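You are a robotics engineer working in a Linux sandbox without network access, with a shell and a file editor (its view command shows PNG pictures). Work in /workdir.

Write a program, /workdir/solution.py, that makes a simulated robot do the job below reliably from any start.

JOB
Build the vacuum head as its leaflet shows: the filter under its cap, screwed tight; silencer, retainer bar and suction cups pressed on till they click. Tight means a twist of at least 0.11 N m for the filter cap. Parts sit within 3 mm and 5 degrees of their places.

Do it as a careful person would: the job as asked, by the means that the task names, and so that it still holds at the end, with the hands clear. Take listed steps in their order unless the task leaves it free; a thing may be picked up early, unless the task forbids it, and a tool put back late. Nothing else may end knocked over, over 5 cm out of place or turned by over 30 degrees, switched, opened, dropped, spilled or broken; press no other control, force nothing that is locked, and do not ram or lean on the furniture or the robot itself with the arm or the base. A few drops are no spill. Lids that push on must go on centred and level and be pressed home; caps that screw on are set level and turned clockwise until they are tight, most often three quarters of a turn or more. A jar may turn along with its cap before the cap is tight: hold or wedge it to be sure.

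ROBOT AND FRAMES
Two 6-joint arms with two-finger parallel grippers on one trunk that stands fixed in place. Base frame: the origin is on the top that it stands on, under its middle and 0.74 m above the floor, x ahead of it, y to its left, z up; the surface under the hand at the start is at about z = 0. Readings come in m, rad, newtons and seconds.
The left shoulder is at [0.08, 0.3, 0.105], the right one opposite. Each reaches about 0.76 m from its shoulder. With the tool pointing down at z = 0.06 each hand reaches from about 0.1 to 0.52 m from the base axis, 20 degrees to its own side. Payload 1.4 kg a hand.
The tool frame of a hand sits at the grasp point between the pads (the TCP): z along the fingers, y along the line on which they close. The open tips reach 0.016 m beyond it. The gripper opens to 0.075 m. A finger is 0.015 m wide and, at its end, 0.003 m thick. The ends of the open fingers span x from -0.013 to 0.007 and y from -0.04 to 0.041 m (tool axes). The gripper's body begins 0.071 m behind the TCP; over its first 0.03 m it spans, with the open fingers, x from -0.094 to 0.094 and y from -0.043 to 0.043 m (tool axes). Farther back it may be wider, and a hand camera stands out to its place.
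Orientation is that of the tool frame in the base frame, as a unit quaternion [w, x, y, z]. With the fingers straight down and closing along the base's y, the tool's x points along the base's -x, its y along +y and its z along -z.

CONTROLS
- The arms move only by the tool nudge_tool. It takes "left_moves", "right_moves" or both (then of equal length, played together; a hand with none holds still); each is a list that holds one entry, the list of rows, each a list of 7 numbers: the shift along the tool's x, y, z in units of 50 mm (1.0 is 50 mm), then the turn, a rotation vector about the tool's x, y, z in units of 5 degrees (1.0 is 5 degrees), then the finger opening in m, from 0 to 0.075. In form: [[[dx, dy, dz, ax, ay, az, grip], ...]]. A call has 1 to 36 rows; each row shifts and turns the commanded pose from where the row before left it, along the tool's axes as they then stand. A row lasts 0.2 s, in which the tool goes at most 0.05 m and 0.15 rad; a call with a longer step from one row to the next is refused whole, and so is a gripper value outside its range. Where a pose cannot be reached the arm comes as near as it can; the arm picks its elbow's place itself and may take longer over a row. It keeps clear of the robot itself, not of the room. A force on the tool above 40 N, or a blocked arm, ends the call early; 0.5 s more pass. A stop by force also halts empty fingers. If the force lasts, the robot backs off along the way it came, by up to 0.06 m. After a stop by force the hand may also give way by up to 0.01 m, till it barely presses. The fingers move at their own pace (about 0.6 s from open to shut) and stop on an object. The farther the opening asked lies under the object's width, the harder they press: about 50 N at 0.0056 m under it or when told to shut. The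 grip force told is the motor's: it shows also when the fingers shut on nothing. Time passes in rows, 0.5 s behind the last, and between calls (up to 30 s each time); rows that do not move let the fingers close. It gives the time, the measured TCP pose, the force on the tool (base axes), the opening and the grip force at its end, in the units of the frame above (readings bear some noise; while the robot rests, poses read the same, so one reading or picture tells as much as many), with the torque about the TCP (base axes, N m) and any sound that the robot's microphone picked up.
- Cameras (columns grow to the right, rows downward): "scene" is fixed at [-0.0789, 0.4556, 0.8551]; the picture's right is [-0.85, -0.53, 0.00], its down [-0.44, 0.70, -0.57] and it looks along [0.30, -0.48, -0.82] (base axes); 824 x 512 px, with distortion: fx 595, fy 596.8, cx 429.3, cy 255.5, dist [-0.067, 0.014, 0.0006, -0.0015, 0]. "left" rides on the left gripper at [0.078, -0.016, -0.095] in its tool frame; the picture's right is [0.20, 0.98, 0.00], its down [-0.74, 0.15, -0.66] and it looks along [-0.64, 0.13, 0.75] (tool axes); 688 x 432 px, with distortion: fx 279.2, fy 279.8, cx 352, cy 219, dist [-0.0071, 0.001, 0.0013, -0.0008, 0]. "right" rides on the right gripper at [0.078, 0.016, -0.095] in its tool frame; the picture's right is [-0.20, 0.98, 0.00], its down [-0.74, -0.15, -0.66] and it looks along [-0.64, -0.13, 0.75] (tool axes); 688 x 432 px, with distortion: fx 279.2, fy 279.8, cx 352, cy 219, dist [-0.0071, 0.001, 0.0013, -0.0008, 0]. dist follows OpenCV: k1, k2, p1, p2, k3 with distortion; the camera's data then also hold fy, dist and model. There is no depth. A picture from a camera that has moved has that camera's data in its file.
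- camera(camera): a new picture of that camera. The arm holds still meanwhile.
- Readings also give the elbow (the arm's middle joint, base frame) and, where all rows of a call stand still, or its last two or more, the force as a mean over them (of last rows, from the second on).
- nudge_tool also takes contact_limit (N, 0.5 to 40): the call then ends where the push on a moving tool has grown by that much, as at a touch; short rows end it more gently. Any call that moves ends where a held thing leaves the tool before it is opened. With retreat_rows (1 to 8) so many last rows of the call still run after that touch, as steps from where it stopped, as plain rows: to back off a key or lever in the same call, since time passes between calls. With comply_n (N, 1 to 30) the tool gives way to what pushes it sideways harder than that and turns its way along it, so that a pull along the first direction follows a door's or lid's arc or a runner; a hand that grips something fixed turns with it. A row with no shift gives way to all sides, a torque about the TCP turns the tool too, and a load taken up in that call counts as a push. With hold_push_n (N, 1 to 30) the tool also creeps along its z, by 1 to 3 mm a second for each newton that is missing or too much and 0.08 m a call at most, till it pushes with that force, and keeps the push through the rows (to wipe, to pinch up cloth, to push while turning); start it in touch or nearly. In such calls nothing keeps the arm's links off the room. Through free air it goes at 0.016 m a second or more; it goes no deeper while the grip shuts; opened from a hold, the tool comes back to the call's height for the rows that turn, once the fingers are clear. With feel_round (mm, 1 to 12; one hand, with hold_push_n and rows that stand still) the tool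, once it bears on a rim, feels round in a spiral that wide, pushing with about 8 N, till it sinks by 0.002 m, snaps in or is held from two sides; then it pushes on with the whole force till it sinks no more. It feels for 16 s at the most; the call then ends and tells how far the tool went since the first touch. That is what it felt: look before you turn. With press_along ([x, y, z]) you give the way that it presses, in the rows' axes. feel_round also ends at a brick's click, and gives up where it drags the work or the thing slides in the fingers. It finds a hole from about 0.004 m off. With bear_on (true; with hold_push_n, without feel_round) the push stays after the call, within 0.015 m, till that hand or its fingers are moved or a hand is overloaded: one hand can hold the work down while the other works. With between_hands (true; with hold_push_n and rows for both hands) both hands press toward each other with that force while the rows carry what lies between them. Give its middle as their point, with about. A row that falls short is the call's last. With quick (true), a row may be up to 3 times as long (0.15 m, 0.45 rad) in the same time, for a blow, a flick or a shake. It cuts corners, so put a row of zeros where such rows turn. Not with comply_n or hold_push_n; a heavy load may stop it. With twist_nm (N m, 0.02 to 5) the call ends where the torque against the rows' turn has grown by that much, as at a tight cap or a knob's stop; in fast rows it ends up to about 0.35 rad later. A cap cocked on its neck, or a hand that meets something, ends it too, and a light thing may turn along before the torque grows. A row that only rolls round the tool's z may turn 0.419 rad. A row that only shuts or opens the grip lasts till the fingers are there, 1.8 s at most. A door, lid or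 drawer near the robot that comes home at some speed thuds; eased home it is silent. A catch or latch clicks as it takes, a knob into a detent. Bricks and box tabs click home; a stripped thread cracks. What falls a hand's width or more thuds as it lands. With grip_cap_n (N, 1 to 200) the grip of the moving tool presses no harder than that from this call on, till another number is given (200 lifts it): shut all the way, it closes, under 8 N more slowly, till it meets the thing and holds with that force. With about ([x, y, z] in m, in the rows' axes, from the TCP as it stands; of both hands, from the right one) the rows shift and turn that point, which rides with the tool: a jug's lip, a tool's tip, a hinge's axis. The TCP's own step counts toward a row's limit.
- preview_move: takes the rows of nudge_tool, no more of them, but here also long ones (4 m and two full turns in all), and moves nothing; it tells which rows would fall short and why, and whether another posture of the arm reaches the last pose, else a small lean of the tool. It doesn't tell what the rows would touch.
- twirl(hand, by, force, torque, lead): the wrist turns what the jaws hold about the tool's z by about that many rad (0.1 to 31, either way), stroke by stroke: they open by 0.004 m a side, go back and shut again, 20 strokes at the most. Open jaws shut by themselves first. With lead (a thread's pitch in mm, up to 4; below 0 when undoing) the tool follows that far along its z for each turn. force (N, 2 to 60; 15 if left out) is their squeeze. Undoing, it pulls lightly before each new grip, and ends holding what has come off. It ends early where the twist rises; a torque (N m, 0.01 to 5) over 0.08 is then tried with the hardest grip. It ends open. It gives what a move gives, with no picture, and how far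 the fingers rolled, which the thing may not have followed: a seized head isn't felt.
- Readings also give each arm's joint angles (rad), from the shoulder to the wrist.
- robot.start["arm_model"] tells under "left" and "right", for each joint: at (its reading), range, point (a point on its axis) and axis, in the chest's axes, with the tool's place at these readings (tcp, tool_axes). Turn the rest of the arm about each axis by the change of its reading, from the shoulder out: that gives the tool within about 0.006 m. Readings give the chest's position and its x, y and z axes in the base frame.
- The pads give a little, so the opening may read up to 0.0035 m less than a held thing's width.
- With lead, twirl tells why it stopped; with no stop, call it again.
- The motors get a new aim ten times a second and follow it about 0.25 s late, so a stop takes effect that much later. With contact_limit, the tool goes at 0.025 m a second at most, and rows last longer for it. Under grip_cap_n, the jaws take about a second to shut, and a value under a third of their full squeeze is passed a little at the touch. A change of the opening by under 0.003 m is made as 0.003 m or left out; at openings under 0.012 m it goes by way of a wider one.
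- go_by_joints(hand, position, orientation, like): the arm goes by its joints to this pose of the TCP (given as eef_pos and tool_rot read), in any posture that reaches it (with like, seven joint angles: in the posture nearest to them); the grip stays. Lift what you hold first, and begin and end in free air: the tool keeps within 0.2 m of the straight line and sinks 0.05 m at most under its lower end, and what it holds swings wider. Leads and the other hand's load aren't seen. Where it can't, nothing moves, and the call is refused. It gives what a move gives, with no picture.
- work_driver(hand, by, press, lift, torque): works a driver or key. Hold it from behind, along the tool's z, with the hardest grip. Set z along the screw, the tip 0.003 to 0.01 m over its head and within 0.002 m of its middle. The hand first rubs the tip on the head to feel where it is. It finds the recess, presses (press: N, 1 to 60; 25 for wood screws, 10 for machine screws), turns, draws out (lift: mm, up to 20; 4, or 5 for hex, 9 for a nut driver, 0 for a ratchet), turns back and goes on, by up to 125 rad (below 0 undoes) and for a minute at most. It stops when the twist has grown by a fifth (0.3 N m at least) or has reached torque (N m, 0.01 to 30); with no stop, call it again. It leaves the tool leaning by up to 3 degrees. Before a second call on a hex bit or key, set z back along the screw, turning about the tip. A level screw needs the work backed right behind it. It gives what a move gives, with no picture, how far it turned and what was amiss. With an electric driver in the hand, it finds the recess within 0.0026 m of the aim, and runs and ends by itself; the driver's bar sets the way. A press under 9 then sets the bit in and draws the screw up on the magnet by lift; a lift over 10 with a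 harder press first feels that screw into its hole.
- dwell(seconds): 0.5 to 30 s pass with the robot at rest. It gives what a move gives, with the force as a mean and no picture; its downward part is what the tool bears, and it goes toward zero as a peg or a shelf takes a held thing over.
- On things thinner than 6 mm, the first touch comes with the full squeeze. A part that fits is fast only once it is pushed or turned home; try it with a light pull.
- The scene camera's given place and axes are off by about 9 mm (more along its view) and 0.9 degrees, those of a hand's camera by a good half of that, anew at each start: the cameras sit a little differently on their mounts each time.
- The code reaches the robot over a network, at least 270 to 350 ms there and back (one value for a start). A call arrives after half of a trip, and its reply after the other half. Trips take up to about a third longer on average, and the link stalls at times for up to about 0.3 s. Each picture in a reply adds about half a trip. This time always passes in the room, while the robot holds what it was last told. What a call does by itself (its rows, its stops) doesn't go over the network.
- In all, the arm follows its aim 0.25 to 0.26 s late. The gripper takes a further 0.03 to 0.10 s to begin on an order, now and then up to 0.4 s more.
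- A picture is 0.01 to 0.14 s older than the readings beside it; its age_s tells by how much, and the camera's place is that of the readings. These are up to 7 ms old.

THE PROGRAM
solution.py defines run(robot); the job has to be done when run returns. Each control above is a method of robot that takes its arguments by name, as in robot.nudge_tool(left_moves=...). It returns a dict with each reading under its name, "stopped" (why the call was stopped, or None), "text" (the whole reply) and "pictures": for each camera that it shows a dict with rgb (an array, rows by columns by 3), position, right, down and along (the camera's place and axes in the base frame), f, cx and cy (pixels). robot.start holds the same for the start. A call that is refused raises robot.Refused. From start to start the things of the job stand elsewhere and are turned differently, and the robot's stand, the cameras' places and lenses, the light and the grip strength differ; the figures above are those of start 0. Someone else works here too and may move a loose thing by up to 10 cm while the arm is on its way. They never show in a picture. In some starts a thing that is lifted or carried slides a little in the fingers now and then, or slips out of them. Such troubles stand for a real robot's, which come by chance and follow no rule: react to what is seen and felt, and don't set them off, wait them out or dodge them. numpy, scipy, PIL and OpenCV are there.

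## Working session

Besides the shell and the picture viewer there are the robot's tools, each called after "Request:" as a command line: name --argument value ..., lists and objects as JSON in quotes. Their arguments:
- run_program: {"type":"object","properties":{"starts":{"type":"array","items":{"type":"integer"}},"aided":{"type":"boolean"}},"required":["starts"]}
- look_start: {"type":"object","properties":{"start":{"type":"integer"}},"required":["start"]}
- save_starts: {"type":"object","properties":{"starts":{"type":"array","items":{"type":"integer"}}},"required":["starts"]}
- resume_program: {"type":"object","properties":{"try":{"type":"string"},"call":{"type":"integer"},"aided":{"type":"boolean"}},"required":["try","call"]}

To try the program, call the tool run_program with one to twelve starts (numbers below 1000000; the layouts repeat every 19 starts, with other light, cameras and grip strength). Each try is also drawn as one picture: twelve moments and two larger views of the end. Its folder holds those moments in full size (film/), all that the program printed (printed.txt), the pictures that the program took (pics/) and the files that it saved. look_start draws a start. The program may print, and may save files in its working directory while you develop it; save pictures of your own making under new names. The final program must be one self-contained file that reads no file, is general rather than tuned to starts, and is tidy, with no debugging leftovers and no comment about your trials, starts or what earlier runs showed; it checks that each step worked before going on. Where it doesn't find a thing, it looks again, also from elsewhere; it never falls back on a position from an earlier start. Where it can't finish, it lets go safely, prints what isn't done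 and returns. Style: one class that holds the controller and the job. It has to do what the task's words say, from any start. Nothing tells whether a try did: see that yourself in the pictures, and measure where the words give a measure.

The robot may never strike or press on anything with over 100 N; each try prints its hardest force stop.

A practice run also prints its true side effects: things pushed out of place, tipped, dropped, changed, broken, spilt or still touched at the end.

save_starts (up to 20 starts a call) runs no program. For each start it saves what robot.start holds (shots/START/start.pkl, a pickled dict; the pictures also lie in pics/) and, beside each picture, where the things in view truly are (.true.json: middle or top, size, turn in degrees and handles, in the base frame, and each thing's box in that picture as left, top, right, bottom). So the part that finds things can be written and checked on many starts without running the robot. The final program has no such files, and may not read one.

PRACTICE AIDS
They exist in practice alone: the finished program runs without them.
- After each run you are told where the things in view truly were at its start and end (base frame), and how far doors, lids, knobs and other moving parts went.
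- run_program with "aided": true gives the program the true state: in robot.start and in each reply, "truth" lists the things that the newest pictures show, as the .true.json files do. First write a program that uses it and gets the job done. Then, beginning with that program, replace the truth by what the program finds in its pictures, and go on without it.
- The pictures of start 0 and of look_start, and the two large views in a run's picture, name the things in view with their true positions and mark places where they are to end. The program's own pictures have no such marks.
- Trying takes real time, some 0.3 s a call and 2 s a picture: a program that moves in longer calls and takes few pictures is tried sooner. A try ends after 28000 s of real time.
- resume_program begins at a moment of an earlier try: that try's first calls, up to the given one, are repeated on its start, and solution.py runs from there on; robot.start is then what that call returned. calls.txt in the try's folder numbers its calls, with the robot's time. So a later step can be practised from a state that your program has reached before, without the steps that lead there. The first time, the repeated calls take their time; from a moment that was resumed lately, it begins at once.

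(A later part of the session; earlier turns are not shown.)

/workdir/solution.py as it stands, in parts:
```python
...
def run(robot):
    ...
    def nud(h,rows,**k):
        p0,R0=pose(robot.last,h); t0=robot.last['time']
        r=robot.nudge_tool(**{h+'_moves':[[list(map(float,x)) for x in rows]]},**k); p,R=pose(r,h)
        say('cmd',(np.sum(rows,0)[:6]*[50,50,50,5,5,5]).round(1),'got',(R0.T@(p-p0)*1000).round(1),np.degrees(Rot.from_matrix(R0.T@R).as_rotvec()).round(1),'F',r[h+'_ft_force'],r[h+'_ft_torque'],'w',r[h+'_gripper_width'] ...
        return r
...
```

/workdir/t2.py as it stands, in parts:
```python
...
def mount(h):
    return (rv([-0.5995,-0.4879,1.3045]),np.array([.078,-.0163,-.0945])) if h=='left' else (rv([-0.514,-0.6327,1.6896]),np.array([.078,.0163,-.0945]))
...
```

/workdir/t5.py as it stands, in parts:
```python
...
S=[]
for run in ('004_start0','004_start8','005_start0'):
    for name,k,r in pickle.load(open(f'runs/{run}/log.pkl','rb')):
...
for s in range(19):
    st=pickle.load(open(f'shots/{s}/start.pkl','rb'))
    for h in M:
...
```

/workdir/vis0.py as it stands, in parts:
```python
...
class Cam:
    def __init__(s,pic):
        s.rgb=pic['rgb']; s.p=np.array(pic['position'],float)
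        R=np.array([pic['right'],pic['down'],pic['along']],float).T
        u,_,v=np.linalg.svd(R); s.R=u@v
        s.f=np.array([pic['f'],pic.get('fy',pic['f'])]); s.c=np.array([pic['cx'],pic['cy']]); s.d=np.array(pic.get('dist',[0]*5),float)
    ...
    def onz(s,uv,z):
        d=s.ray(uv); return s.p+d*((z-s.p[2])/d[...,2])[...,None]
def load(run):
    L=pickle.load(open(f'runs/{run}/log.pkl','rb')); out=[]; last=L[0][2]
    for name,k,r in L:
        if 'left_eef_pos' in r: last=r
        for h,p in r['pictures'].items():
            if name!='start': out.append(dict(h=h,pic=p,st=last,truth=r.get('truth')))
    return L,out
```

```bash
mkdir -p /workdir/src; cd /workdir
cat > src/a_geom.py <<'EOF'
"""Builds the vacuum head: filter, cap, silencer, four stems, retainer bar, four suction cups.

Poses are 4x4 matrices. The world is the base frame with the table top at z = 0. The arms' readings are
calibrated against pictures of the body, and parts are located by fitting their outlines to the pictures.
"""
from itertools import product
from types import SimpleNamespace as Record

import cv2
import numpy as np
from scipy.spatial import ConvexHull
from scipy.spatial.transform import Rotation

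MM = 0.001
DEG = np.pi / 180
UP = np.array([0.0, 0.0, 1.0])
SIDE = {"left": 1, "right": -1}
OTHER = {"left": "right", "right": "left"}


# ---------------------------------------------------------------- geometry

def unit(vector):
    return vector / np.maximum(np.linalg.norm(vector, axis=-1, keepdims=True), 1e-12)


def shift(x=0.0, y=0.0, z=0.0):
    """The pose, or stack of poses, of a translation."""
    offset = np.stack(np.broadcast_arrays(x, y, z), -1)
    pose = np.tile(np.eye(4), offset.shape[:-1] + (1, 1))
    pose[..., :3, 3] = offset
    return pose


def turn(axis, angle):
    """The pose, or stack of poses, of a rotation about the axis 'x', 'y' or 'z'."""
    i, j = {"x": (1, 2), "y": (2, 0), "z": (0, 1)}[axis]
    pose = np.tile(np.eye(4), np.shape(angle) + (1, 1))
    pose[..., i, i] = pose[..., j, j] = np.cos(angle)
    pose[..., j, i] = np.sin(angle)
    pose[..., i, j] = -np.sin(angle)
    return pose


def to_pose(step):
    """The pose of a shift and a rotation vector, given as six numbers."""
    step = np.asarray(step, float)
    pose = shift(step[..., 0], step[..., 1], step[..., 2])
    pose[..., :3, :3] = Rotation.from_rotvec(step[..., 3:]).as_matrix()
    return pose


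def to_step(pose):
    """The shift and rotation vector of a pose, as six numbers."""
    return np.concatenate([pose[..., :3, 3], Rotation.from_matrix(pose[..., :3, :3]).as_rotvec()], -1)


def inverse(pose):
    return np.linalg.inv(pose)


def apply(pose, points):
    """Carries points by a pose, or by each of a stack of poses."""
    return np.asarray(points) @ np.swapaxes(pose[..., :3, :3], -1, -2) + (
        pose[:3, 3] if pose.ndim == 2 else pose[..., None, :3, 3])


def axis_pose(point, axis):
    """A pose at the point with its z along the axis."""
    z = unit(np.asarray(axis, float))
    x = unit(np.cross([0.0, 1.0, 0.0] if abs(z[2]) > 0.9 else UP, z))
    pose = shift(*point)
    pose[:3, :3] = np.c_[x, np.cross(z, x), z]
    return pose


def between(start, end, count):
    """So many evenly spaced poses on the straight way from start to end, the end among them."""
    shares = np.arange(1, count + 1)[:, None] / count
    return start @ to_pose(shares * to_step(inverse(start) @ end))


def angle_between(a, b):
    return np.arccos(np.clip(np.sum(unit(a) * unit(b), -1), -1, 1))


def hull(points):
    """The convex solid round the points, as rows (normal, offset) of its faces."""
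    return np.unique(ConvexHull(points).equations.round(6), axis=0)


def corners(xs, ys, zs):
    return np.array(list(product(xs, ys, zs)), float)


def prism(radius, low, high, x=0.0, y=0.0):
    """The corners of an upright many-sided prism round a cylinder."""
    angles = np.arange(10) * np.pi / 5
    ring = radius / np.cos(np.pi / 10) * np.c_[np.cos(angles), np.sin(angles)] + [x, y]
    return np.array([[*point, z] for point in ring for z in (low, high)])


def placed(pose, solid):
    return solid @ inverse(pose)


def distance_to(solid, points):
    """A lower bound of the points' distances from a solid; below zero inside it."""
    return (points @ solid[:, :3].T + solid[:, 3]).max(-1)


def hidden(points, eye, solids):
    """Which points have one of the solids between them and the eye."""
    covered = np.zeros(len(points), bool)
    for solid in solids:
        near, far = points @ solid[:, :3].T + solid[:, 3], solid[:, :3] @ eye + solid[:, 3]
        cross = near / np.where(near == far, 1e-12, near - far)
        enter = np.where(near > 0, np.where(far > 0, 1.0, cross), 0.0).max(1)
        leave = np.where(far > 0, np.where(near > 0, 0.0, cross), 1.0).min(1)
        covered |= enter < leave
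    return covered


# ---------------------------------------------------------------- arm

SHOULDER = (0.06, 0.3, 0.105)
SHOULDER_OFFSET, UPPER_ARM, FOREARM, FOREARM_BEND, WRIST = 0.02, 0.264, 0.2523, 0.2405, 0.074
WRIST_TO_TCP = shift(0.044, 0.0, 0.1662)
JOINT_LOW = np.array([-2.0, -1.53, 0.04, -1.53, -1.53, -2.05])
JOINT_HIGH = np.array([2.0, 2.05, 3.05, 1.53, 1.53, 2.05])


def arm_frames(hand, joints):
    """The frames of shoulder, elbow, forearm's end, wrist and tool for (stacks of) six joint angles."""
    q = np.moveaxis(np.asarray(joints), -1, 0)
    shoulder = (shift(SHOULDER[0], SHOULDER[1] * SIDE[hand], SHOULDER[2]) @ turn("z", q[0])
                @ shift(SHOULDER_OFFSET) @ turn("y", q[1]))
    elbow = shoulder @ shift(z=UPPER_ARM) @ turn("y", q[2] - FOREARM_BEND)
    end = elbow @ shift(z=FOREARM) @ turn("y", q[3] + FOREARM_BEND)
    wrist = end @ shift(z=WRIST) @ turn("x", q[4])
    return shoulder, elbow, end, wrist, wrist @ turn("z", q[5]) @ WRIST_TO_TCP


def arm_joints(hand, tool):
    """The joint angles for (stacks of) tool poses, and how far they stay inside their ranges."""
    wrist = tool @ inverse(WRIST_TO_TCP)
    x, y, z = np.moveaxis(wrist[..., :3, 3] - np.multiply(SHOULDER, [1, SIDE[hand], 1]), -1, 0)
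    swing = np.arctan2(y, x)
    axes = turn("z", -swing) @ wrist
    pitch = (np.arctan2(axes[..., 0, 2], axes[..., 2, 2]) + np.pi / 2) % (2 * np.pi) - np.pi / 2
    out, up = np.hypot(x, y) - SHOULDER_OFFSET - WRIST * np.sin(pitch), z - WRIST * np.cos(pitch)
    cosine = (out ** 2 + up ** 2 - UPPER_ARM ** 2 - FOREARM ** 2) / (2 * UPPER_ARM * FOREARM)
    bend = np.arccos(np.clip(cosine, -1, 1))
    lean = np.arctan2(out, up) - np.arctan2(FOREARM * np.sin(bend), UPPER_ARM + FOREARM * np.cos(bend))
    joints = np.stack([swing, lean, bend + FOREARM_BEND, pitch - lean - bend - FOREARM_BEND,
                       -np.arcsin(np.clip(axes[..., 1, 2], -1, 1)),
                       np.arctan2(axes[..., 1, 0], axes[..., 1, 1])], -1)
    slack = np.minimum(joints - JOINT_LOW, JOINT_HIGH - joints).min(-1)
    return joints, np.minimum(np.minimum(slack, 3 * (0.95 - cosine)), 5 * (np.hypot(x, y) - 0.07))


def true_tool(hand, joints, errors):
    """Where the tool truly is, given the errors of the joints' zeros, stiffness, arm's stand and hand."""
    shoulder, elbow, end, wrist, tool = arm_frames(hand, joints)
    weights = [(elbow, 1.2), (end, 0.9), (wrist, 0.4), (tool @ shift(-0.04, 0, -0.12), 0.7)]
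    load = np.zeros(np.shape(joints))
    for k, (frame, axis) in enumerate([(shoulder, 1), (elbow, 1), (end, 1), (wrist, 0)]):
        lever = sum(mass * (place[..., :3, 3] - frame[..., :3, 3]) for place, mass in weights[k:])
        load[..., k + 1] = -9.81 * np.cross(frame[..., :3, axis], lever)[..., 2]
    stand = shift(SHOULDER[0], SHOULDER[1] * SIDE[hand])
    bent = arm_frames(hand, joints + errors[:6] + errors[6:12] * load)[-1]
    return stand @ to_pose(errors[12:18]) @ inverse(stand) @ bent @ to_pose(errors[18:])


ARM_ERROR_SPREAD = np.r_[[0.03] * 6, 1e-6, 0.002, 0.003, 0.01, 0.02, 1e-6,
                         [0.006] * 3, [0.01] * 3, [0.0007] * 3, [0.005] * 3]

EOF
cat > src/b_vision.py <<'EOF'

# ---------------------------------------------------------------- pictures

ANY, DARK, BRIGHT = np.zeros(3), np.full(3, -0.33), np.full(3, 0.33)
BRASS, BLUE = np.array([0.45, 0.15, -0.6]), np.array([-0.55, 0.0, 0.55])
GREEN, ORANGE = np.array([-0.45, 0.8, -0.35]), np.array([0.6, -0.3, -0.3])


def make_view(picture):
    """A picture with its lens data and the camera's pose as read."""
    axes = np.array([picture["right"], picture["down"], picture["along"]], float).T
    pose = shift(*picture["position"])
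    pose[:3, :3] = Rotation.from_matrix(axes).as_matrix()
    return Record(rgb=cv2.GaussianBlur(np.asarray(picture["rgb"], np.float32), (0, 0), 0.6), pose=pose,
                  focal=np.array([picture["f"], picture.get("fy", picture["f"])]),
                  centre=np.array([picture["cx"], picture["cy"]]),
                  dist=np.array(picture.get("dist", np.zeros(5)), float), blockers=[])


def project(view, points):
    """The pixels of world points; those behind or far beside the camera land outside the picture."""
    local = (points - view.pose[:3, 3]) @ view.pose[:3, :3]
    depth = np.maximum(local[..., 2], 1e-3)
    x, y = np.clip(local[..., 0] / depth, -2, 2), np.clip(local[..., 1] / depth, -2, 2)
    k1, k2, p1, p2, k3 = view.dist
    r = x * x + y * y
    gain = 1 + r * (k1 + r * (k2 + r * k3))
    return view.centre + view.focal * np.stack([x * gain + 2 * p1 * x * y + p2 * (r + 2 * x * x),
                                                y * gain + p1 * (r + 2 * y * y) + 2 * p2 * x * y], -1)


def inside(view, pixels, border=3):
    return np.all((pixels > border) & (pixels < np.array(view.rgb.shape[1::-1]) - 1 - border), -1)


def sample(image, pixels, how=cv2.INTER_LINEAR):
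    """The image's values at a two-dimensional array of pixels."""
    return cv2.remap(image, pixels.astype(np.float32), None, how, borderMode=cv2.BORDER_REPLICATE)


def circle_edge(x, y, z, radius, count):
    """Points, tangents and outward directions of a level circle."""
    angles = (np.arange(count) + 0.5) * 2 * np.pi / count
    outward = np.c_[np.cos(angles), np.sin(angles), np.zeros(count)]
    return np.array([x, y, z]) + radius * outward, np.cross(UP, outward), outward


def box_edge(xs, ys, z, spacing):
    """Points, tangents and outward directions of a level rectangle."""
    loop = corners(xs, ys, [z])[[0, 2, 3, 1, 0]]
    points, tangents = [], []
    for start, end in zip(loop, loop[1:]):
        count = max(2, int(np.linalg.norm(end - start) / spacing))
        points.append(np.linspace(start, end, count + 2)[1:-1])
        tangents.append(np.tile(unit(end - start), (count, 1)))
    return np.vstack(points), np.vstack(tangents), np.cross(np.vstack(tangents), UP)


def edge_model(edges, solids=()):
    """Joins (edge, look, side) entries; side 1 keeps the edge where it faces the eye, -1 where it faces away."""
    points, tangents, outward = (np.vstack([edge[k] for edge, _, _ in edges]) for k in range(3))
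    looks = np.vstack([np.tile(look, (len(edge[0]), 1)) for edge, look, _ in edges])
    sides = np.concatenate([np.full(len(edge[0]), side) for edge, _, side in edges])

    def outline(eye):
        facing = np.sum(unit(eye - points) * outward, 1)
        keep = ((sides == 0) | (sides * facing > 0.08)) & ~hidden(points, eye, solids)
        normals = np.cross(points - eye, tangents)
        normals *= np.sign(np.sum(normals * outward, 1))[:, None]
        return points[keep], normals[keep], looks[keep]

    return outline


def visible_outline(view, outline, pose):
    """The outline's points that the view can show: (points, pixels, picture normals, pixel gradients, looks)."""
    local = inverse(view.pose) @ pose
    points, normals, looks = outline(inverse(local)[:3, 3])
    world = apply(pose, points)
    pixels = project(view, world)
    keep = inside(view, pixels, 5) & ~hidden(world, view.pose[:3, 3], view.blockers)
    across = (normals @ local[:3, :3].T)[:, :2]
    length = np.maximum(np.linalg.norm(across, axis=1), 1e-12)
    slopes = normals * (view.focal[0] / (length * np.maximum(apply(local, points)[:, 2], 1e-3)))[:, None]
    return points[keep], pixels[keep], unit(across)[keep], slopes[keep], looks[keep]


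def contrast(inner, outer, looks):
    """How clearly the colour changes from inner to outer in the way that the looks expect, from 0 to 1."""
    change = np.log(inner + 12) - np.log(outer + 12)
    expected = np.where(looks.any(-1), np.sum(change * looks, -1), np.abs(change).mean(-1))
    return np.clip(expected / 0.2, 0, 1)


def find_edges(view, pixels, across, looks, reach):
    """Seeks an edge along each normal; gives the offsets in pixels and the edges' clearness."""
    steps = np.arange(-reach - 2, reach + 2.1, 0.5)
    line = pixels[:, None] + steps[:, None] * across[:, None]
    along = 0.8 * across[:, None, ::-1] * [1, -1]
    colours = np.maximum(sum(sample(view.rgb, line + k * along, cv2.INTER_CUBIC) for k in (-1, 0, 1)) / 3, 0)
    slope = np.linalg.norm(colours[:, 4:-2] - colours[:, 2:-4], axis=2)
    before, peak, after = slope[:, :-2], slope[:, 1:-1], slope[:, 2:]
    clear = contrast(colours[:, 1:-7], colours[:, 7:-1], looks[:, None]) * ((peak >= before) & (peak > after))
    offsets = steps[4:-4] + 0.25 * (after - before) / np.maximum(2 * peak - before - after, 1e-6)
    merit = clear * peak ** 0.3 * np.exp(-0.5 * (steps[4:-4] / reach) ** 2)
    best = np.arange(len(pixels)), merit.argmax(1)
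    return np.clip(offsets[best], -reach, reach), np.where(clear[best] > 0.2, clear[best], 0.0)


def fit_outline(views, outline, guess, spread, reaches, start=None):
    """Fits a thing's pose to its edges in the views; spread is the guess's uncertainty in the thing's axes.

    The result has the pose, the information that the pictures gave on it, the share of the outline that
    was found (quality) and the number of its points in view (count).
    """
    pose = guess if start is None else start
    prior = np.diag(np.r_[np.asarray(spread, float), 0.25] ** -2.0)
    result = Record(pose=pose, information=np.zeros((6, 6)), quality=0.0, count=0)
    for reach in reaches:
        rows, offsets, clear = [], [], []
        for view in views:
            points, pixels, across, slopes, looks = visible_outline(view, outline, pose)
            if len(points):
                rows.append(np.c_[slopes, np.cross(points, slopes), np.ones(len(points))])
                found = find_edges(view, pixels, across, looks, reach)
                offsets.append(found[0])
                clear.append(found[1])
        if not rows:
            break
        rows, offsets, clear = np.vstack(rows), np.concatenate(offsets), np.concatenate(clear)
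        drift, step = np.r_[to_step(inverse(guess) @ pose), 0.0], np.zeros(7)
        for scale in np.geomspace(reach, max(0.4, reach / 6), 6):
            weights = clear / (1 + ((offsets - rows @ step) / scale) ** 2) ** 2 / max(0.7, reach / 3) ** 2
            information = rows.T @ (weights[:, None] * rows)
            step = np.linalg.solve(information + prior, rows.T @ (weights * offsets) - prior @ drift)
        pose = pose @ to_pose(step[:6])
        halo = information[:6, 6]
        result = Record(pose=pose, count=len(rows),
                        information=information[:6, :6] - np.outer(halo, halo) / (information + prior)[6, 6],
                        quality=float(np.mean((clear > 0) & (np.abs(offsets - rows @ step) < 0.9))))
    return result


def slide_onto_edges(view, outline, pose, reach):
    """Shifts a pose across the view, by up to reach pixels, to where its outline meets most edges."""
    points, pixels, across, _, looks = visible_outline(view, outline, pose)
    if len(points) < 10:
        return pose
    moves = corners(np.arange(-reach, reach + 1, 1.5), np.arange(-reach, reach + 1, 1.5), [0])[:, :2]
    spots = pixels + moves[:, None]
    scores = contrast(sample(view.rgb, spots - 2.5 * across), sample(view.rgb, spots + 2.5 * across), looks).sum(1)
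    depth = apply(inverse(view.pose) @ pose, points)[:, 2].mean()
    return shift(*view.pose[:3, :2] @ (moves[scores.argmax()] / view.focal * depth)) @ pose

EOF
cat > build.py <<'EOF'
import glob
open('/workdir/vh.py','w').write(''.join(open(f).read() for f in sorted(glob.glob('/workdir/src/*.py'))).rstrip()+'\n')
EOF
python3 build.py; cat > t6.py <<'EOF'
from vh import *
import pickle
np.set_printoptions(precision=2,suppress=True,linewidth=200)
MOUNT={'left':to_pose([.078,-.0163,-.0945,-0.5995,-0.4879,1.3045]),'right':to_pose([.078,.0163,-.0945,-0.514,-0.6327,1.6896])}
OUT=np.array([(6.5,2.6,11),(6.5,4.9,0),(6.5,7,-11),(6.5,8.9,-18),(6.5,14.3,-31),(6.5,18.5,-42),(6.5,22.5,-51),(6.5,24.6,-58)],float)
INN=np.array([(4.5,0,11.5),(-3.5,0,11),(-12.6,.2,2.5),(-24,.5,-11),(-36,1.3,-24),(-48,2.3,-37)],float)
def fingers(w,O,I):
    E=[]
    for s in (1,-1):
        for line,sg in ((O,1),(I,-1)):
            L=(line*MM+[0,w/2,0])*[1,s,1]
            for a,b in zip(L,L[1:]):
                n=5; P=np.linspace(a,b,2*n+1)[1::2]
                E.append(((P,np.tile(unit(b-a),(n,1)),np.tile([0,s*sg,0.3],(n,1))),DARK,0))
    return edge_model(E)
P=[]
for s in range(19):
    st=pickle.load(open(f'shots/{s}/start.pkl','rb'))
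    for h in MOUNT: P.append([(s,h),h,make_view(st['pictures'][h]),st[h+'_gripper_width']])
import vis0
L,V=vis0.load('005_start0')
for v in V[:14]:
    w=v['st'][v['h']+'_gripper_width']
    if w>.04: P.append([(0,v['h']),v['h'],make_view(v['pic']),w])
X={}
for key,h,v,w in P:
    v.pose=MOUNT[h]
    if key not in X:
        o=fingers(w,OUT,INN); best=None
        for st in (np.eye(4),slide_onto_edges(v,o,np.eye(4),30)):
            f=fit_outline([v],o,np.eye(4),[.005]*3+[.008]*3,(16,10,6,4,3,2),st)
            if best is None or f.quality>best.quality: best=f
        X[key]=best.pose
for it in range(8):
    th=np.r_[OUT.ravel(),INN.ravel()]; un=lambda t:(t[:OUT.size].reshape(-1,3),t[OUT.size:].reshape(-1,3))
    keys=list(X); n=len(th); N=n+6*len(keys); A=np.zeros((N,N)); b=np.zeros(N); Q=[]
    for key,h,v,w in P:
        pts,px,ac,sl,lk=visible_outline(v,fingers(w,*un(th)),X[key])
        if len(pts)!=120: continue
        off,cl=find_edges(v,px,ac,lk,2.5); wt=cl/(1+(off/.7)**2)/.5**2; Q.append(np.mean(np.abs(off)<.5))
        J=np.zeros((len(pts),N)); k=n+6*keys.index(key); J[:,k:k+6]=np.c_[sl,np.cross(pts,sl)]
        eye=(inverse(X[key])@v.pose)[:3,3]
        for i in range(n): t=th.copy(); t[i]+=1; J[:,i]=((fingers(w,*un(t))(eye)[0]-pts)*sl).sum(1)
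        A+=J.T@(wt[:,None]*J); b+=J.T@(wt*off)
    A[:n,:n]+=np.eye(n)/1.**2
    for j,key in enumerate(keys):
        k=n+6*j; W=np.diag(np.array([.003]*3+[.005]*3)**-2.); Jc=np.eye(6); c=(inverse(X[key])@MOUNT[key[1]])[:3,3]
        Jc[:3,3:]=-np.cross(np.eye(3),c).T*-1*-1*-1*-1 if False else np.array([np.cross(e,c) for e in np.eye(3)]).T
        e=np.r_[MOUNT[key[1]][:3,3]-c,to_step(X[key])[3:]]
        A[k:k+6,k:k+6]+=Jc.T@W@Jc; b[k:k+6]-=Jc.T@W@e
    d=np.linalg.solve(A,b); OUT,INN=un(th+d[:n])
    for j,key in enumerate(keys): X[key]=X[key]@to_pose(d[n+6*j:n+6*j+6])
    E=np.array([np.r_[((inverse(X[k])@MOUNT[k[1]])[:3,3]-MOUNT[k[1]][:3,3])*1000,-to_step(X[k])[3:]/DEG] for k in keys])
    print(it,len(Q),np.mean(Q).round(2),np.min(Q).round(2),E.mean(0),E.std(0))
print(OUT.round(1).tolist(),INN.round(1).tolist())
for k,e in zip(keys,E):
    if k[0] in (0,8): print(k,e)
EOF
time python3 t6.py
```

```text
0 46 0.76 0.25 [-1.2524  0.115  -2.1194 -0.019  -0.0414 -0.007 ] [4.409  2.7075 5.0794 0.2824 0.2627 0.25  ]
1 46 0.87 0.29 [-0.7466  0.1149 -1.2372 -0.0264 -0.0253 -0.0059] [4.4162 2.7192 5.1148 0.283  0.2816 0.2602]
2 46 0.88 0.54 [-0.3023  0.1036 -0.8333 -0.0358 -0.0153 -0.0108] [4.4348 2.7232 5.1779 0.2759 0.2891 0.2615]
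3 46 0.91 0.75 [-0.0524  0.1059 -0.5613 -0.0376 -0.009  -0.0093] [4.45   2.7131 5.1969 0.278  0.2883 0.2619]
4 46 0.92 0.78 [ 0.0259  0.0986 -0.3543 -0.0399 -0.0046 -0.0117] [4.4616 2.7037 5.2065 0.2827 0.2926 0.2609]
5 46 0.92 0.77 [ 0.0523  0.0942 -0.2091 -0.0418 -0.0023 -0.0128] [4.4726 2.701  5.2098 0.2855 0.294  0.261 ]
6 46 0.93 0.78 [ 0.061   0.094  -0.1033 -0.0418 -0.0009 -0.0128] [4.4753 2.7089 5.2082 0.2865 0.2946 0.2611]
7 46 0.93 0.77 [ 0.0591  0.096  -0.0239 -0.0413  0.     -0.0124] [4.4758 2.7099 5.2077 0.2887 0.2944 0.2609]
[[8.6, 3.3, 11.1], [8.6, 5.3, 0.2], [8.7, 7.2, -11.2], [8.9, 7.9, -14.0], [8.8, 14.7, -30.1], [9.0, 19.3, -41.7], [8.6, 22.8, -48.9], [2.8, 29.5, -53.4]] [[4.4, 0.1, 15.4], [-2.7, 0.1, 15.2], [-15.0, 0.1, 1.3], [-23.9, 0.7, -8.5], [-36.7, 1.5, -23.0], [-48.7, 2.3, -36.4]]
(0, 'left') [-6.4301 -0.832   7.9548 -0.1676 -0.3149  0.4596]
(0, 'right') [ 0.8122 -2.321   1.1428 -0.005  -0.0808  0.0581]
(8, 'left') [ 9.4737  1.9602  2.4413  0.1388  0.0402 -0.0289]
(8, 'right') [-0.1881  1.0884 -2.8369  0.0087 -0.2681 -0.2924]
real	0m14.391s
user	0m25.673s
sys	0m0.573s
```

```bash
cd /workdir; cat > src/c_hand.py <<'EOF'

# ---------------------------------------------------------------- hand

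FULL_OPENING = 0.075
MOUNT = {"left": to_pose([0.078, -0.0163, -0.0945, -0.5995, -0.4879, 1.3045]),
         "right": to_pose([0.078, 0.0163, -0.0945, -0.514, -0.6327, 1.6896])}
FINGER_BACK = MM * np.array([(6.3, 3.3, 11.4), (6.3, 5.3, 0.5), (6.5, 7.9, -13.7), (6.5, 14.7, -29.8),
                             (6.7, 19.3, -41.4), (6.3, 22.8, -48.6)])
FINGER_SLOPE = MM * np.array([(2.1, 0.1, 15.7), (-5, 0.1, 15.5), (-17.3, 0.1, 1.6), (-26.2, 0.7, -8.2),
                              (-39, 1.5, -22.7), (-51, 2.3, -36.1)])
FINGER_SECTIONS = MM * np.array([(-5, 3, 2.5, 16), (-9, 6.5, 3.5, 11), (-31, 6.5, 8, -14), (-76, 6.5, 25, -60),
                                 (-90, 6.5, 25, -76)])  # least x, greatest x, thickness, z
FINGERTIP = 0.016


def finger_outline(opening):
    edges = []
    for side, (line, outward) in product((1, -1), ((FINGER_BACK, 1), (FINGER_SLOPE, -1))):
        line = (line + [0, opening / 2, 0]) * [1, side, 1]
        for start, end in zip(line, line[1:]):
            edge = (np.linspace(start, end, 11)[1::2], np.tile(unit(end - start), (5, 1)),
                    np.tile([0, side * outward, 0.3], (5, 1)))
            edges.append((edge, DARK, 0))
    return edge_model(edges)


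def beads(start, end, radius, spacing):
    """A row of balls (x, y, z, radius) from start to end."""
    count = int(np.linalg.norm(np.subtract(end, start)) / spacing) + 2
    return np.c_[np.linspace(start, end, count), np.full(count, radius)]


@lru_cache(maxsize=None)
def hand_shape(hand, opening_mm):
    """The hand in the tool frame: convex solids, and balls along its edges."""
    solids, balls = [], []
    for side in (1, -1):
        rings = [corners([low, high], [opening_mm * MM / 2, opening_mm * MM / 2 + thick], [z]) * [1, side, 1]
                 for low, high, thick, z in FINGER_SECTIONS]
        for first, second, spacing in zip(rings, rings[1:], (0.01, 0.007, 0.016, 0.02)):
            balls += [beads(a, b, 0.0, spacing)[:-1] for a, b in zip(first, second)]
        balls += [beads(rings[-1][k], rings[-1][k + 2], 0.0, 0.025) for k in (0, 1)]
        solids += [hull(np.vstack(rings[:3])), hull(np.vstack(rings[2:]))]
    palm = corners([-0.094, 0.007], [-0.048, 0.048], [-0.105, -0.071])
    solids += [hull(palm), hull(prism(0.036, -0.2, -0.1, x=-0.044))]
    balls += [beads(palm[k], palm[k + step], 0.0, 0.025) for k, step in ((1, 2), (5, 2), (0, 2), (4, 2))]
    balls += [beads((-0.044, 0, -0.125), (-0.044, 0, -0.17), 0.036, 0.03)]
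    camera = MOUNT[hand][:3, 3] - 0.008 * MOUNT[hand][:3, 2]
    return Record(solids=solids, edges=np.vstack(balls),
                  camera=np.vstack([[*camera, 0.019], beads(camera, (-0.02, 0, -0.13), 0.009, 0.018)[1:]]))


def move_balls(pose, balls):
    centres = apply(pose, balls[:, :3])
    return np.concatenate([centres, np.broadcast_to(balls[:, 3:], centres.shape[:-1] + (1,))], -1)


def link_balls(hand, joints):
    """Balls that cover the arm's links, for (stacks of) joint angles."""
    shoulder, elbow, end, _, _ = arm_frames(hand, joints)
    return np.concatenate([move_balls(shoulder, beads((0, 0, 0.1), (0, 0, UPPER_ARM), 0.05, 0.06)),
                           move_balls(elbow, beads((0, 0, 0.05), (0, 0, FOREARM), 0.045, 0.06)),
                           move_balls(end, np.array([[0, 0, WRIST, 0.04], [-0.05, 0, WRIST, 0.04]]))], -2)


def ball_gap(first, second):
    """The least gap between each of a stack of ball sets and one other set."""
    squares = ((first[..., :3] ** 2).sum(-1)[..., None] + (second[:, :3] ** 2).sum(-1)
               - 2 * first[..., :3] @ second[:, :3].T)
    return (np.sqrt(np.maximum(squares, 0)) - first[..., 3:] - second[:, 3]).min((-1, -2))


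def solid_gap(balls, solids):
    """The least gap between each of a stack of ball sets and the solids."""
    return np.min([(distance_to(solid, balls[..., :3]) - balls[..., 3]).min(-1) for solid in solids], 0)


def hand_pose(point, heading, pitch):
    """The tool at a point, its fingers leaning by pitch from straight down toward the compass heading."""
    return shift(*point) @ turn("z", heading) @ turn("y", np.pi - pitch)

EOF
cat > src/d_body.py <<'EOF'

# ---------------------------------------------------------------- body and boards

TOP = 0.065
STEM_HOLES = [(x * MM, -0.031) for x in (-42, -14, 14, 42)]
SILENCER_HOLE, COLLAR = (0.040, 0.031), (-0.036, 0.031)
PADS = [(-0.0667, -0.0557), (0.0557, 0.0667)]
PAD_YS, PAD_TOP, COLLAR_TOP = (-0.0445, -0.0177), 0.0695, 0.077
BODY_SOLIDS = [hull(corners([-0.085, 0.085], [-0.07, 0.07], [-0.01, 0.012])),
               hull(corners([-0.07, 0.07], [-0.055, 0.055], [0, TOP])), hull(prism(0.0127, 0.06, COLLAR_TOP, *COLLAR)),
               *[hull(corners(xs, PAD_YS, [0.06, PAD_TOP])) for xs in PADS]]
BODY_OUTLINE = edge_model(
    [(box_edge((-0.0702, 0.0702), (-0.0552, 0.0552), TOP, 0.004), ANY, 0),
     (box_edge((-0.0702, 0.0702), (-0.0552, 0.0552), 0.0255, 0.007), BRIGHT, 1),
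     (box_edge((-0.085, 0.085), (-0.07, 0.07), 0.0108, 0.006), DARK, -1),
     *[(circle_edge(*hole, TOP, 0.0052, 14), DARK, 0) for hole in STEM_HOLES],
     (circle_edge(*SILENCER_HOLE, TOP, 0.0061, 16), DARK, 0),
     (circle_edge(*COLLAR, COLLAR_TOP, 0.01265, 28), BRASS, -1), (circle_edge(*COLLAR, TOP, 0.01265, 28), BRASS, 1),
     (circle_edge(*COLLAR, COLLAR_TOP, 0.00925, 20), DARK, 0),
     *[(box_edge(xs, PAD_YS, z, 0.004), DARK, side) for xs in PADS for z, side in ((PAD_TOP, -1), (TOP, 1))]],
    [hull(corners([-0.0695, 0.0695], [-0.0545, 0.0545], [0.027, 0.0645])), hull(prism(0.0115, 0.06, 0.0765, *COLLAR)),
     *[hull(corners(np.add(xs, [MM, -MM]), np.add(PAD_YS, [MM, -MM]), [0.06, 0.069])) for xs in PADS]])

CELL = 0.002
GRID = np.stack(np.meshgrid(np.arange(0.04, 0.58, CELL), np.arange(-0.62, 0.62, CELL), indexing="ij"), -1)


def level_picture(view, height):
    """The view laid out on the grid at that height, and where on it the view sees well."""
    points = np.dstack([GRID, np.full(GRID.shape[:2], height)])
    pixels = project(view, points)
    eye = view.pose[:3, 3]
    coarse = points[::2, ::2]
    covered = hidden(coarse.reshape(-1, 3), eye, view.blockers).reshape(coarse.shape[:2]).astype(np.uint8)
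    covered = cv2.resize(cv2.dilate(covered, np.ones((3, 3))), GRID.shape[1::-1], interpolation=cv2.INTER_NEAREST)
    return sample(view.rgb, pixels), inside(view, pixels) & (covered == 0) & (unit(eye - points)[..., 2] > 0.3)


def best_placements(score_at, angles, count):
    """The best level poses for a score map that depends on the angle, each well apart from the better ones."""
    peaks = []
    for angle in angles:
        scores = score_at(angle)
        cell = np.unravel_index(scores.argmax(), scores.shape)
        peaks.append((scores[cell], shift(*GRID[cell]) @ turn("z", angle)))
    chosen = []
    for _, pose in sorted(peaks, key=lambda peak: -peak[0]):
        if all(np.linalg.norm(to_step(inverse(other) @ pose) * [1, 1, 1, 0, 0, 0.1]) > 0.015 for other in chosen):
            chosen.append(pose)
    return chosen[:count]


def gathered(image, spots, angle):
    """For each cell, the sum of the image at the spots turned by the angle round it."""
    offsets = np.rint(np.asarray(spots) @ turn("z", angle)[:2, :2].T / CELL).astype(int)
    return sum(np.roll(image, -offset, (0, 1)) for offset in offsets)


def body_guesses(view):
    """Level poses at which the pattern of the body's top shows in a view."""
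    rgb, seen = level_picture(view, TOP + 0.003)
    logs = np.log(rgb + 12)
    light = logs.mean(2)
    spots = np.clip(cv2.morphologyEx(light, cv2.MORPH_BLACKHAT, np.ones((11, 11))) / 0.5, 0, 1) * seen
    plain = cv2.blur(np.where(seen, 0.3 - spots - (light < np.median(light[seen]) - 0.3), 0), (3, 3))
    spots = cv2.blur(cv2.dilate(spots, np.ones((3, 3))), (3, 3))
    colour = logs @ BRASS
    brass = cv2.blur(np.clip((colour - np.median(colour[seen])) / 0.3, 0, 1) * seen, (9, 9))
    marks = STEM_HOLES + [SILENCER_HOLE] + [(np.mean(xs), y) for xs in PADS for y in (-0.039, -0.023)]
    blank = [(x, y) for x in (-0.045, -0.015, 0.015, 0.045) for y in (-0.012, 0.006)] + [(0, 0.03), (0.015, 0.04)]
    return best_placements(lambda angle: gathered(spots, marks, angle) + gathered(plain, blank, angle)
                           + 4 * gathered(brass, [COLLAR], angle), np.arange(0, 360, 4) * DEG, 4)

EOF
sed -i 's/^from itertools import product/from functools import lru_cache\nfrom itertools import product/' src/a_geom.py
python3 build.py; cat > t7.py <<'EOF'
from vh import *
import pickle,time,vis0
np.set_printoptions(precision=2,suppress=True,linewidth=200)
for run in ('004_start0','004_start8'):
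    L,V=vis0.load(run); t=[t for t in L[0][2]['truth'] if 'body' in t['name']][0]; B=shift(*t['centre'][:2])@turn('z',t['yaw']*DEG)
    out=[];t0=time.time()
    for v in V:
        h=v['h']; w=make_view(v['pic']); tool=w.pose@inverse(MOUNT[h]); w.blockers=[placed(tool,s) for s in hand_shape(h,75).solids[:5]]
        G=body_guesses(w); F=[fit_outline([w],BODY_OUTLINE,g,[.01]*3+[.06]*3,(12,9,6,4,3,2)) for g in G]
        k=int(np.argmax([f.quality for f in F])); f=F[k]; e=to_step(inverse(B)@f.pose)
        out.append('%d:%.2f/%.2f%s'%(k,f.quality,sorted(f.quality for f in F)[-2],'' if np.abs(e[:3]).max()<.03 and abs(e[5])<.15 else 'BAD'))
    print(run,' '.join(out),(time.time()-t0)/len(V))
EOF
python3 t7.py
```

```text
004_start0 0:0.94/0.31 0:0.97/0.30 0:0.96/0.96 0:0.92/0.91 0:0.95/0.95 0:0.90/0.89 0:0.92/0.30 0:0.90/0.23 0:0.91/0.91 0:0.98/0.98 0:0.97/0.31 0:0.98/0.32 0:0.99/0.99 0:0.98/0.98 0:0.95/0.95 0:0.87/0.25 2:0.80/0.21 1:0.92/0.91 0:0.24/0.21BAD 1:0.93/0.93 0:0.93/0.93 0:0.92/0.38 1:0.24/0.23BAD 0:0.83/0.83 1:0.23/0.23 1:0.90/0.90 3:0.85/0.31 1:0.87/0.33 0.29854847703661236
004_start8 2:0.97/0.96 0:0.97/0.97 3:0.46/0.43BAD 0:0.96/0.96 0:0.94/0.31 0:0.96/0.96 0:0.96/0.96 0:0.99/0.99 0:0.98/0.33 0:0.98/0.41 0:0.97/0.31 0:0.95/0.24 0:0.93/0.93 0:0.96/0.51 0:0.97/0.34 0:0.93/0.28 2:0.92/0.91 0:0.99/0.31 2:0.96/0.95 1:0.94/0.94 0:0.97/0.97 0:0.96/0.31 0:0.82/0.27 3:0.96/0.96 0:0.94/0.94 0:0.91/0.91 0:0.99/0.99 0:0.89/0.89 0.3049934506416321
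```

```bash
cd /workdir; cat > src/m_ctrl.py <<'EOF'

# ---------------------------------------------------------------- the controller and the job

class VacuumHeadBuilder:
    """Drives both arms, keeps a model of the bench up to date and builds the vacuum head."""

    def __init__(self, robot):
        self.robot = robot
        self.reading = robot.start
        self.random = np.random.default_rng(0)
        self.command = {hand: self.read_pose(hand) for hand in SIDE}
        self.grip = dict.fromkeys(SIDE, FULL_OPENING)
        self.squeeze = dict.fromkeys(SIDE)
        self.held = dict.fromkeys(SIDE)
        self.mount = dict(MOUNT)
        self.errors = {hand: np.zeros(len(ARM_ERROR_SPREAD)) for hand in SIDE}
        self.sounds = []
        self.views, self.sightings, self.body_places = [], [], []
        self.leaflets = None
        self.boards, self.cloth, self.parts = [], [], []

    # ------------------------------------------------------------ state of the arms

    def read_pose(self, hand):
        pose = shift(*self.reading[hand + "_eef_pos"])
        pose[:3, :3] = Rotation.from_quat(np.roll(self.reading[hand + "_tool_rot"], -1)).as_matrix()
        return pose

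    def opening(self, hand):
        return self.reading[hand + "_gripper_width"]

    def force(self, hand):
        return np.array(self.reading.get(hand + "_mean force", self.reading[hand + "_ft_force"]), float)

    def corrected(self, hand, pose):
        """The true pose of the tool for a pose as the arm reads it."""
        return true_tool(hand, arm_joints(hand, pose)[0], self.errors[hand])

    def as_read(self, hand, pose):
        """The pose that the arm reads when the tool truly has this one."""
        read = pose
        for _ in range(4):
            read = read @ inverse(self.corrected(hand, read)) @ pose
        return read

    def tool(self, hand):
        """Where the tool was last sent."""
        return self.corrected(hand, self.command[hand])

    def felt_tool(self, hand):
        """Where the tool has got to by the readings."""
        return self.corrected(hand, self.read_pose(hand))

    def slack(self, hand, poses):
        """How far the joints stay inside their ranges at true poses."""
        near = poses @ inverse(self.corrected(hand, poses)) @ poses
        return np.minimum(arm_joints(hand, near)[1], arm_joints(hand, poses)[1] + 0.15)

    @property
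    def body(self):
        return self.body_places[-1]

    # ------------------------------------------------------------ keeping clear

    def part_pose(self, part):
        if part.hand:
            return self.tool(part.hand) @ part.pose
        return self.body @ part.pose if part.mounted else part.pose

    def arm_balls(self, hand):
        tool, shape = self.tool(hand), hand_shape(hand, round(self.opening(hand) / MM))
        return np.vstack([move_balls(tool, shape.edges), move_balls(tool, shape.camera),
                          link_balls(hand, arm_joints(hand, tool)[0])])

    def obstacles(self, without=()):
        """The things on the bench, as solids and balls."""
        solids = [np.array([[0.0, 0.0, 1.0, 0.0]]), *self.cloth]
        balls = [FIXTURES]
        if self.leaflets is not None:
            solids.append(self.leaflets)
        if self.body_places:
            solids += [placed(self.body, solid) for solid in BODY_SOLIDS]
        for board in self.boards:
            solids += [placed(board.pose, solid) for solid in board.kind.solids]
            balls.append(move_balls(board.pose, board.kind.balls))
        balls += [move_balls(self.part_pose(part), part.kind.balls) for part in self.parts
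                  if not part.hand and not any(part is other for other in without)]
        return Record(solids=solids, balls=np.vstack(balls))

    def clearance(self, hand, poses, opening, bench, load=None, other=None):
        """For a stack of tool poses, the least gap from the hand and its load to the bench and the other arm."""
        shape = hand_shape(hand, round(opening / MM))
        rounded = shape.camera if load is None else np.vstack([shape.camera, load])
        gaps = []
        for chunk in np.array_split(poses, len(poses) // 100 + 1):
            edges, balls = move_balls(chunk, shape.edges), move_balls(chunk, rounded)
            links = link_balls(hand, arm_joints(hand, chunk)[0])
            found = [solid_gap(np.concatenate([edges, balls, links], 1), bench.solids), ball_gap(balls, bench.balls),
                     solid_gap(move_balls(inverse(chunk), bench.balls), shape.solids)]
            if other is not None:
                found += [ball_gap(np.concatenate([balls, links], 1), other) - 0.012,
                          solid_gap(move_balls(inverse(chunk), other), shape.solids) - 0.012]
            gaps.append(np.min(found, 0))
        return np.concatenate(gaps)

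    def load_balls(self, hand):
        part = self.held[hand]
        return None if part is None else move_balls(part.pose, part.kind.balls)

    def other_balls(self, hand):
        other = OTHER[hand]
        load = self.load_balls(other)
        return np.vstack([self.arm_balls(other)] + ([] if load is None else [move_balls(self.tool(other), load)]))

    def route(self, hand, goal):
        """A free way to the goal, as a stack of tool poses, or None."""
        bench, load, other = self.obstacles(), self.load_balls(hand), self.other_balls(hand)
        ends = np.array([self.tool(hand), goal])
        start, end = arm_joints(hand, ends)[0]
        end_gaps = self.clearance(hand, ends, self.opening(hand), bench, load, other)

        def leg(first, second):
            count = int(np.abs((second - first) * [2.5, 2.5, 2.5, 1.5, 1.2, 1]).max() / 0.06) + 2
            return np.linspace(first, second, count)[1:]

        def free(joints):
            poses = arm_frames(hand, joints)[-1]
            away = np.abs(joints[:, None] - [start, end]).max(2)
            needed = np.minimum((end_gaps - 0.002 + 0.06 * away).min(1), 0.018)
            gaps = self.clearance(hand, poses, self.opening(hand), bench, load, other)
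            return (gaps >= needed).all() and (self.slack(hand, poses) > -0.03).all()

        def raised(joints, amount):
            lifted = joints - amount * np.array([0, 0.25, 0.1, 0, 0, 0]) + self.random.normal(0, 0.12 * amount, 6)
            return np.clip(lifted, JOINT_LOW + 0.1, JOINT_HIGH - 0.1)

        for attempt in range(120):
            amount = 0.3 + attempt / 40
            stops = [[], [raised((start + end) / 2, amount)], [raised(start, amount), raised(end, amount)]][
                attempt and 1 + attempt % 2]
            stops = [start, *stops, end]
            joints = np.vstack([leg(a, b) for a, b in zip(stops, stops[1:])])
            if free(joints[1::4] if len(joints) > 8 else joints) and free(joints):
                return arm_frames(hand, joints)[-1]
        return None

    # ------------------------------------------------------------ moving

    def take_reply(self, reply):
        self.reading = reply
        self.sounds += [line for line in reply["text"].splitlines() if "sound" in line or "heard" in line]
        return reply

    def send(self, hand, targets, grips=None, **options):
        """Moves through poses as the arm reads them, one row each; tells why it was stopped, if it was."""
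        grips = np.broadcast_to(self.grip[hand] if grips is None else grips, len(targets))
        for first in range(0, len(targets), 36):
            chunk = np.concatenate([[self.command[hand]], targets[first:first + 36]])
            rows = np.c_[to_step(inverse(chunk[:-1]) @ chunk[1:]) / np.repeat([0.05, 5 * DEG], 3),
                         grips[first:first + 36]]
            reply = self.take_reply(self.robot.nudge_tool(**{hand + "_moves": [rows.tolist()]}, **options))
            self.grip[hand] = float(rows[-1, 6])
            self.command[hand] = self.read_pose(hand) if reply["stopped"] else chunk[-1]
            if reply["stopped"]:
                return reply["stopped"]
        return None

    def follow(self, hand, poses, stride=0.04, rest=1, **options):
        """Moves along true poses in rows of at most stride metres, then rests for some rows."""
        targets, last = [], self.command[hand]
        fine = []
        for target in self.as_read(hand, np.asarray(poses)):
            fine += list(between(fine[-1] if fine else last, target, 1 + int(4 * row_size(
                fine[-1] if fine else last, target, stride))))
        for here, following in zip(fine, fine[1:]):
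            if row_size(last, following, stride) > 1:
                targets.append(here)
                last = here
        return self.send(hand, np.array(targets + [fine[-1]] * (1 + rest)), **options)

    def slide(self, hand, goal, stride=0.012, **options):
        """Moves straight to a true pose."""
        return self.follow(hand, between(self.tool(hand), goal, 4), stride, **options)

    def travel(self, hand, goal):
        """Moves to a true pose round whatever is in the way; tells whether it got there."""
        way = self.route(hand, goal)
        return way is not None and not self.follow(hand, way)

    def set_grip(self, hand, opening, squeeze=None):
        options = {} if squeeze in (None, self.squeeze[hand]) else {"grip_cap_n": squeeze}
        self.squeeze[hand] = squeeze or self.squeeze[hand]
        self.send(hand, np.array([self.command[hand]] * 2), min(opening, FULL_OPENING), **options)

    # ------------------------------------------------------------ looking and calibrating

    def photograph(self, hand):
        view = make_view(self.robot.camera(camera=hand)["pictures"][hand])
        view.hand, view.opening = hand, self.opening(hand)
        view.joints = arm_joints(hand, view.pose @ inverse(MOUNT[hand]))[0]
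        view.other = self.command[OTHER[hand]], self.opening(OTHER[hand])
        view.fix = np.eye(4)
        self.locate(view)
        return view

    def locate(self, view):
        """Brings a view's camera pose and the hands that block it in line with the calibration."""
        view.tool = true_tool(view.hand, view.joints, self.errors[view.hand]) @ view.fix
        view.pose = view.tool @ self.mount[view.hand]
        other = OTHER[view.hand]
        other_tool = self.corrected(other, view.other[0])
        view.hands = [placed(view.tool, solid) - [0, 0, 0, 0.001]
                      for solid in hand_shape(view.hand, round(view.opening / MM)).solids[:5]]
        view.hands += [placed(other_tool, solid) - [0, 0, 0, 0.002]
                       for solid in hand_shape(other, round(view.other[1] / MM)).solids]
        view.blockers = view.hands

    def fit_mount(self, hand, views):
        """Finds how the camera sits on the hand from the outline of the fingers."""
        fixed = [Record(**{**vars(view), "pose": MOUNT[hand], "blockers": []}) for view in views]
        outline, guess = finger_outline(views[0].opening), np.eye(4)
        starts = [guess] + [slide_onto_edges(view, outline, guess, 30) for view in fixed[:3]]
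        fits = [fit_outline(fixed, outline, guess, [0.006] * 3 + [0.005] * 3, (16, 10, 6, 4, 3, 2, 2), start)
                for start in starts]
        self.mount[hand] = inverse(max(fits, key=lambda fit: fit.quality).pose) @ MOUNT[hand]

    def track_body(self, view):
        """Fits the body in a view, starting from where it is thought to be."""
        settled = sum(sighting.hand == view.hand for sighting in self.sightings) >= 4
        if settled:
            fit = fit_outline([view], BODY_OUTLINE, self.body, [0.004] * 3 + [0.015] * 3, (4, 3, 2, 2))
            if fit.quality > 0.65:
                return fit
        start = slide_onto_edges(view, BODY_OUTLINE, self.body, 12 if settled else 36)
        return fit_outline([view], BODY_OUTLINE, self.body, [0.012] * 3 + [0.05] * 3, (9, 6, 4, 3, 2, 2), start)

    def search_body(self, view):
        """Seeks the body anywhere in a view."""
        fits = [fit_outline([view], BODY_OUTLINE, shift(z=z) @ guess, [0.012] * 3 + [0.06] * 3, (12, 9, 6, 4, 3, 2))
                for guess in body_guesses(view) for z in (0, -0.012, 0.012)]
        return max(fits, key=lambda fit: fit.quality * (fit.count > 150))

    def note_sighting(self, view, fit):
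        """Keeps a good fit of the body as a measurement for the calibration."""
        if fit.quality < 0.65 or fit.count < 90:
            return False
        relative = inverse(view.pose) @ fit.pose
        lever = inverse(fit.pose) @ view.tool[:, 3]
        carry = np.eye(6)
        carry[:3, 3:] = -np.cross(lever[:3], np.eye(3))
        covariance = (np.linalg.inv(fit.information + np.eye(6))
                      + carry @ np.diag(np.repeat([0.0004, 0.002], 3) ** 2) @ carry.T)
        self.sightings.append(Record(hand=view.hand, joints=view.joints, relative=relative,
                                     place=len(self.body_places) - 1,
                                     whiten=np.linalg.cholesky(np.linalg.inv(covariance)).T))
        return True

    def calibrate(self):
        """Solves for the errors of both arms and the place of the body from all sightings."""
        size = len(ARM_ERROR_SPREAD)
        groups = [(k, hand, [s for s in self.sightings if s.hand == hand]) for k, hand in enumerate(SIDE)]
        groups = [(k, hand, np.array([s.joints for s in seen]), inverse(np.array([s.relative for s in seen])),
                   np.array([s.whiten for s in seen]), [s.place for s in seen]) for k, hand, seen in groups if seen]

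        def bodies(x):
            east, north, yaw = x[2 * size:].reshape(-1, 3).T * 0.01
            return np.array(self.body_places) @ shift(east, north) @ turn("z", yaw)

        def misfits(x):
            found = []
            for k, hand, joints, measured, whiten, places in groups:
                cameras = true_tool(hand, joints, x[k * size:(k + 1) * size] * ARM_ERROR_SPREAD) @ self.mount[hand]
                found.append(np.einsum("nij,nj->ni", whiten, to_step(measured @ inverse(cameras) @ bodies(x)[places])))
            return np.vstack(found)

        x = np.r_[np.concatenate([self.errors[hand] / ARM_ERROR_SPREAD for hand in SIDE]),
                  np.zeros(3 * len(self.body_places))]
        prior = np.r_[np.ones(2 * size), np.full(3 * len(self.body_places), 1e-4)]
        for _ in range(2):
            misfit = misfits(x)
            slopes = np.stack([(misfits(x + 1e-4 * step) - misfit) / 1e-4 for step in np.eye(len(x))], -1)
            weights = np.ones(len(misfit))
            for _ in range(4):
                weighted = slopes * weights[:, None, None]
                step = -np.linalg.solve(np.einsum("nij,nik->jk", weighted, slopes) + np.diag(prior),
                                        np.einsum("nij,ni->j", weighted, misfit) + prior * x)
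                weights = 1 / (1 + ((misfit + slopes @ step) ** 2).sum(1) / 25)
            x = x + step
        self.body_places = list(bodies(x))
        for k, hand in enumerate(SIDE):
            self.errors[hand] = x[k * size:(k + 1) * size] * ARM_ERROR_SPREAD
        for view in self.views:
            self.locate(view)

EOF
cat >> src/c_hand.py <<'EOF'

def row_size(start, end, stride):
    """The step between two poses, as a share of what one row may cover."""
    step = to_step(inverse(start) @ end)
    return max(np.linalg.norm(step[:3]) / stride, np.linalg.norm(step[3:]) / min(0.135, 6 * stride))


FIXTURES = np.vstack([beads((0.06, 0.3, 0.03), (0.06, 0.3, 0.12), 0.055, 0.04),
                      beads((0.06, -0.3, 0.03), (0.06, -0.3, 0.12), 0.055, 0.04),
                      beads((0.0, 0.0, 0.03), (0.0, 0.0, 0.3), 0.065, 0.06)])

EOF
python3 build.py; python3 - <<'EOF'
from vh import *
import pickle
np.set_printoptions(precision=2,suppress=True,linewidth=200)
S=[(0.28,0.14,0.16,-50,8),(0.20,0.17,0.16,-15,0),(0.34,0.15,0.16,-85,10),(0.24,0.27,0.16,0,-3),(0.24,0.39,0.16,5,-3),(0.33,0.33,0.15,-80,0),(0.31,0.19,0.15,65,0),(0.17,0.2,0.15,-100,0),(0.2,0.22,0.15,55,0),(0.33,0.27,0.15,0,3)]
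for x,y,z,hd,p in S:
    q,s=arm_joints('left',hand_pose((x,y,z),hd*DEG,p*DEG)); print(q,round(float(s),2))
import vis0
c=vis0.Cam(pickle.load(open('shots/0/start.pkl','rb'))['pictures']['scene']); print(c.onz([545,340],0.02), c.onz([545,372],0.0))
EOF
```

```text
[-0.65  0.05  1.63  1.33  0.03  0.22] 0.2
[-0.66 -0.15  1.82  1.47 -0.   -0.4 ] 0.06
[-0.53  0.19  1.46  1.39  0.14  0.95] 0.14
[-0.13 -0.12  1.81  1.5   0.01 -0.13] 0.03
[ 0.39 -0.06  1.76  1.5  -0.02  0.3 ] 0.03
[-0.05  0.02  1.7   1.41  0.    1.35] 0.12
[-0.26  0.02  1.7   1.41 -0.   -1.39] 0.12
[-0.95 -0.36  2.02  1.48  0.    0.79] 0.05
[-0.26 -0.38  2.03  1.49 -0.   -1.22] 0.04
[-0.1   0.12  1.59  1.38 -0.01 -0.1 ] 0.15
[-0.0102  0.0047  0.02  ] [-0.0326  0.0435  0.    ]
```

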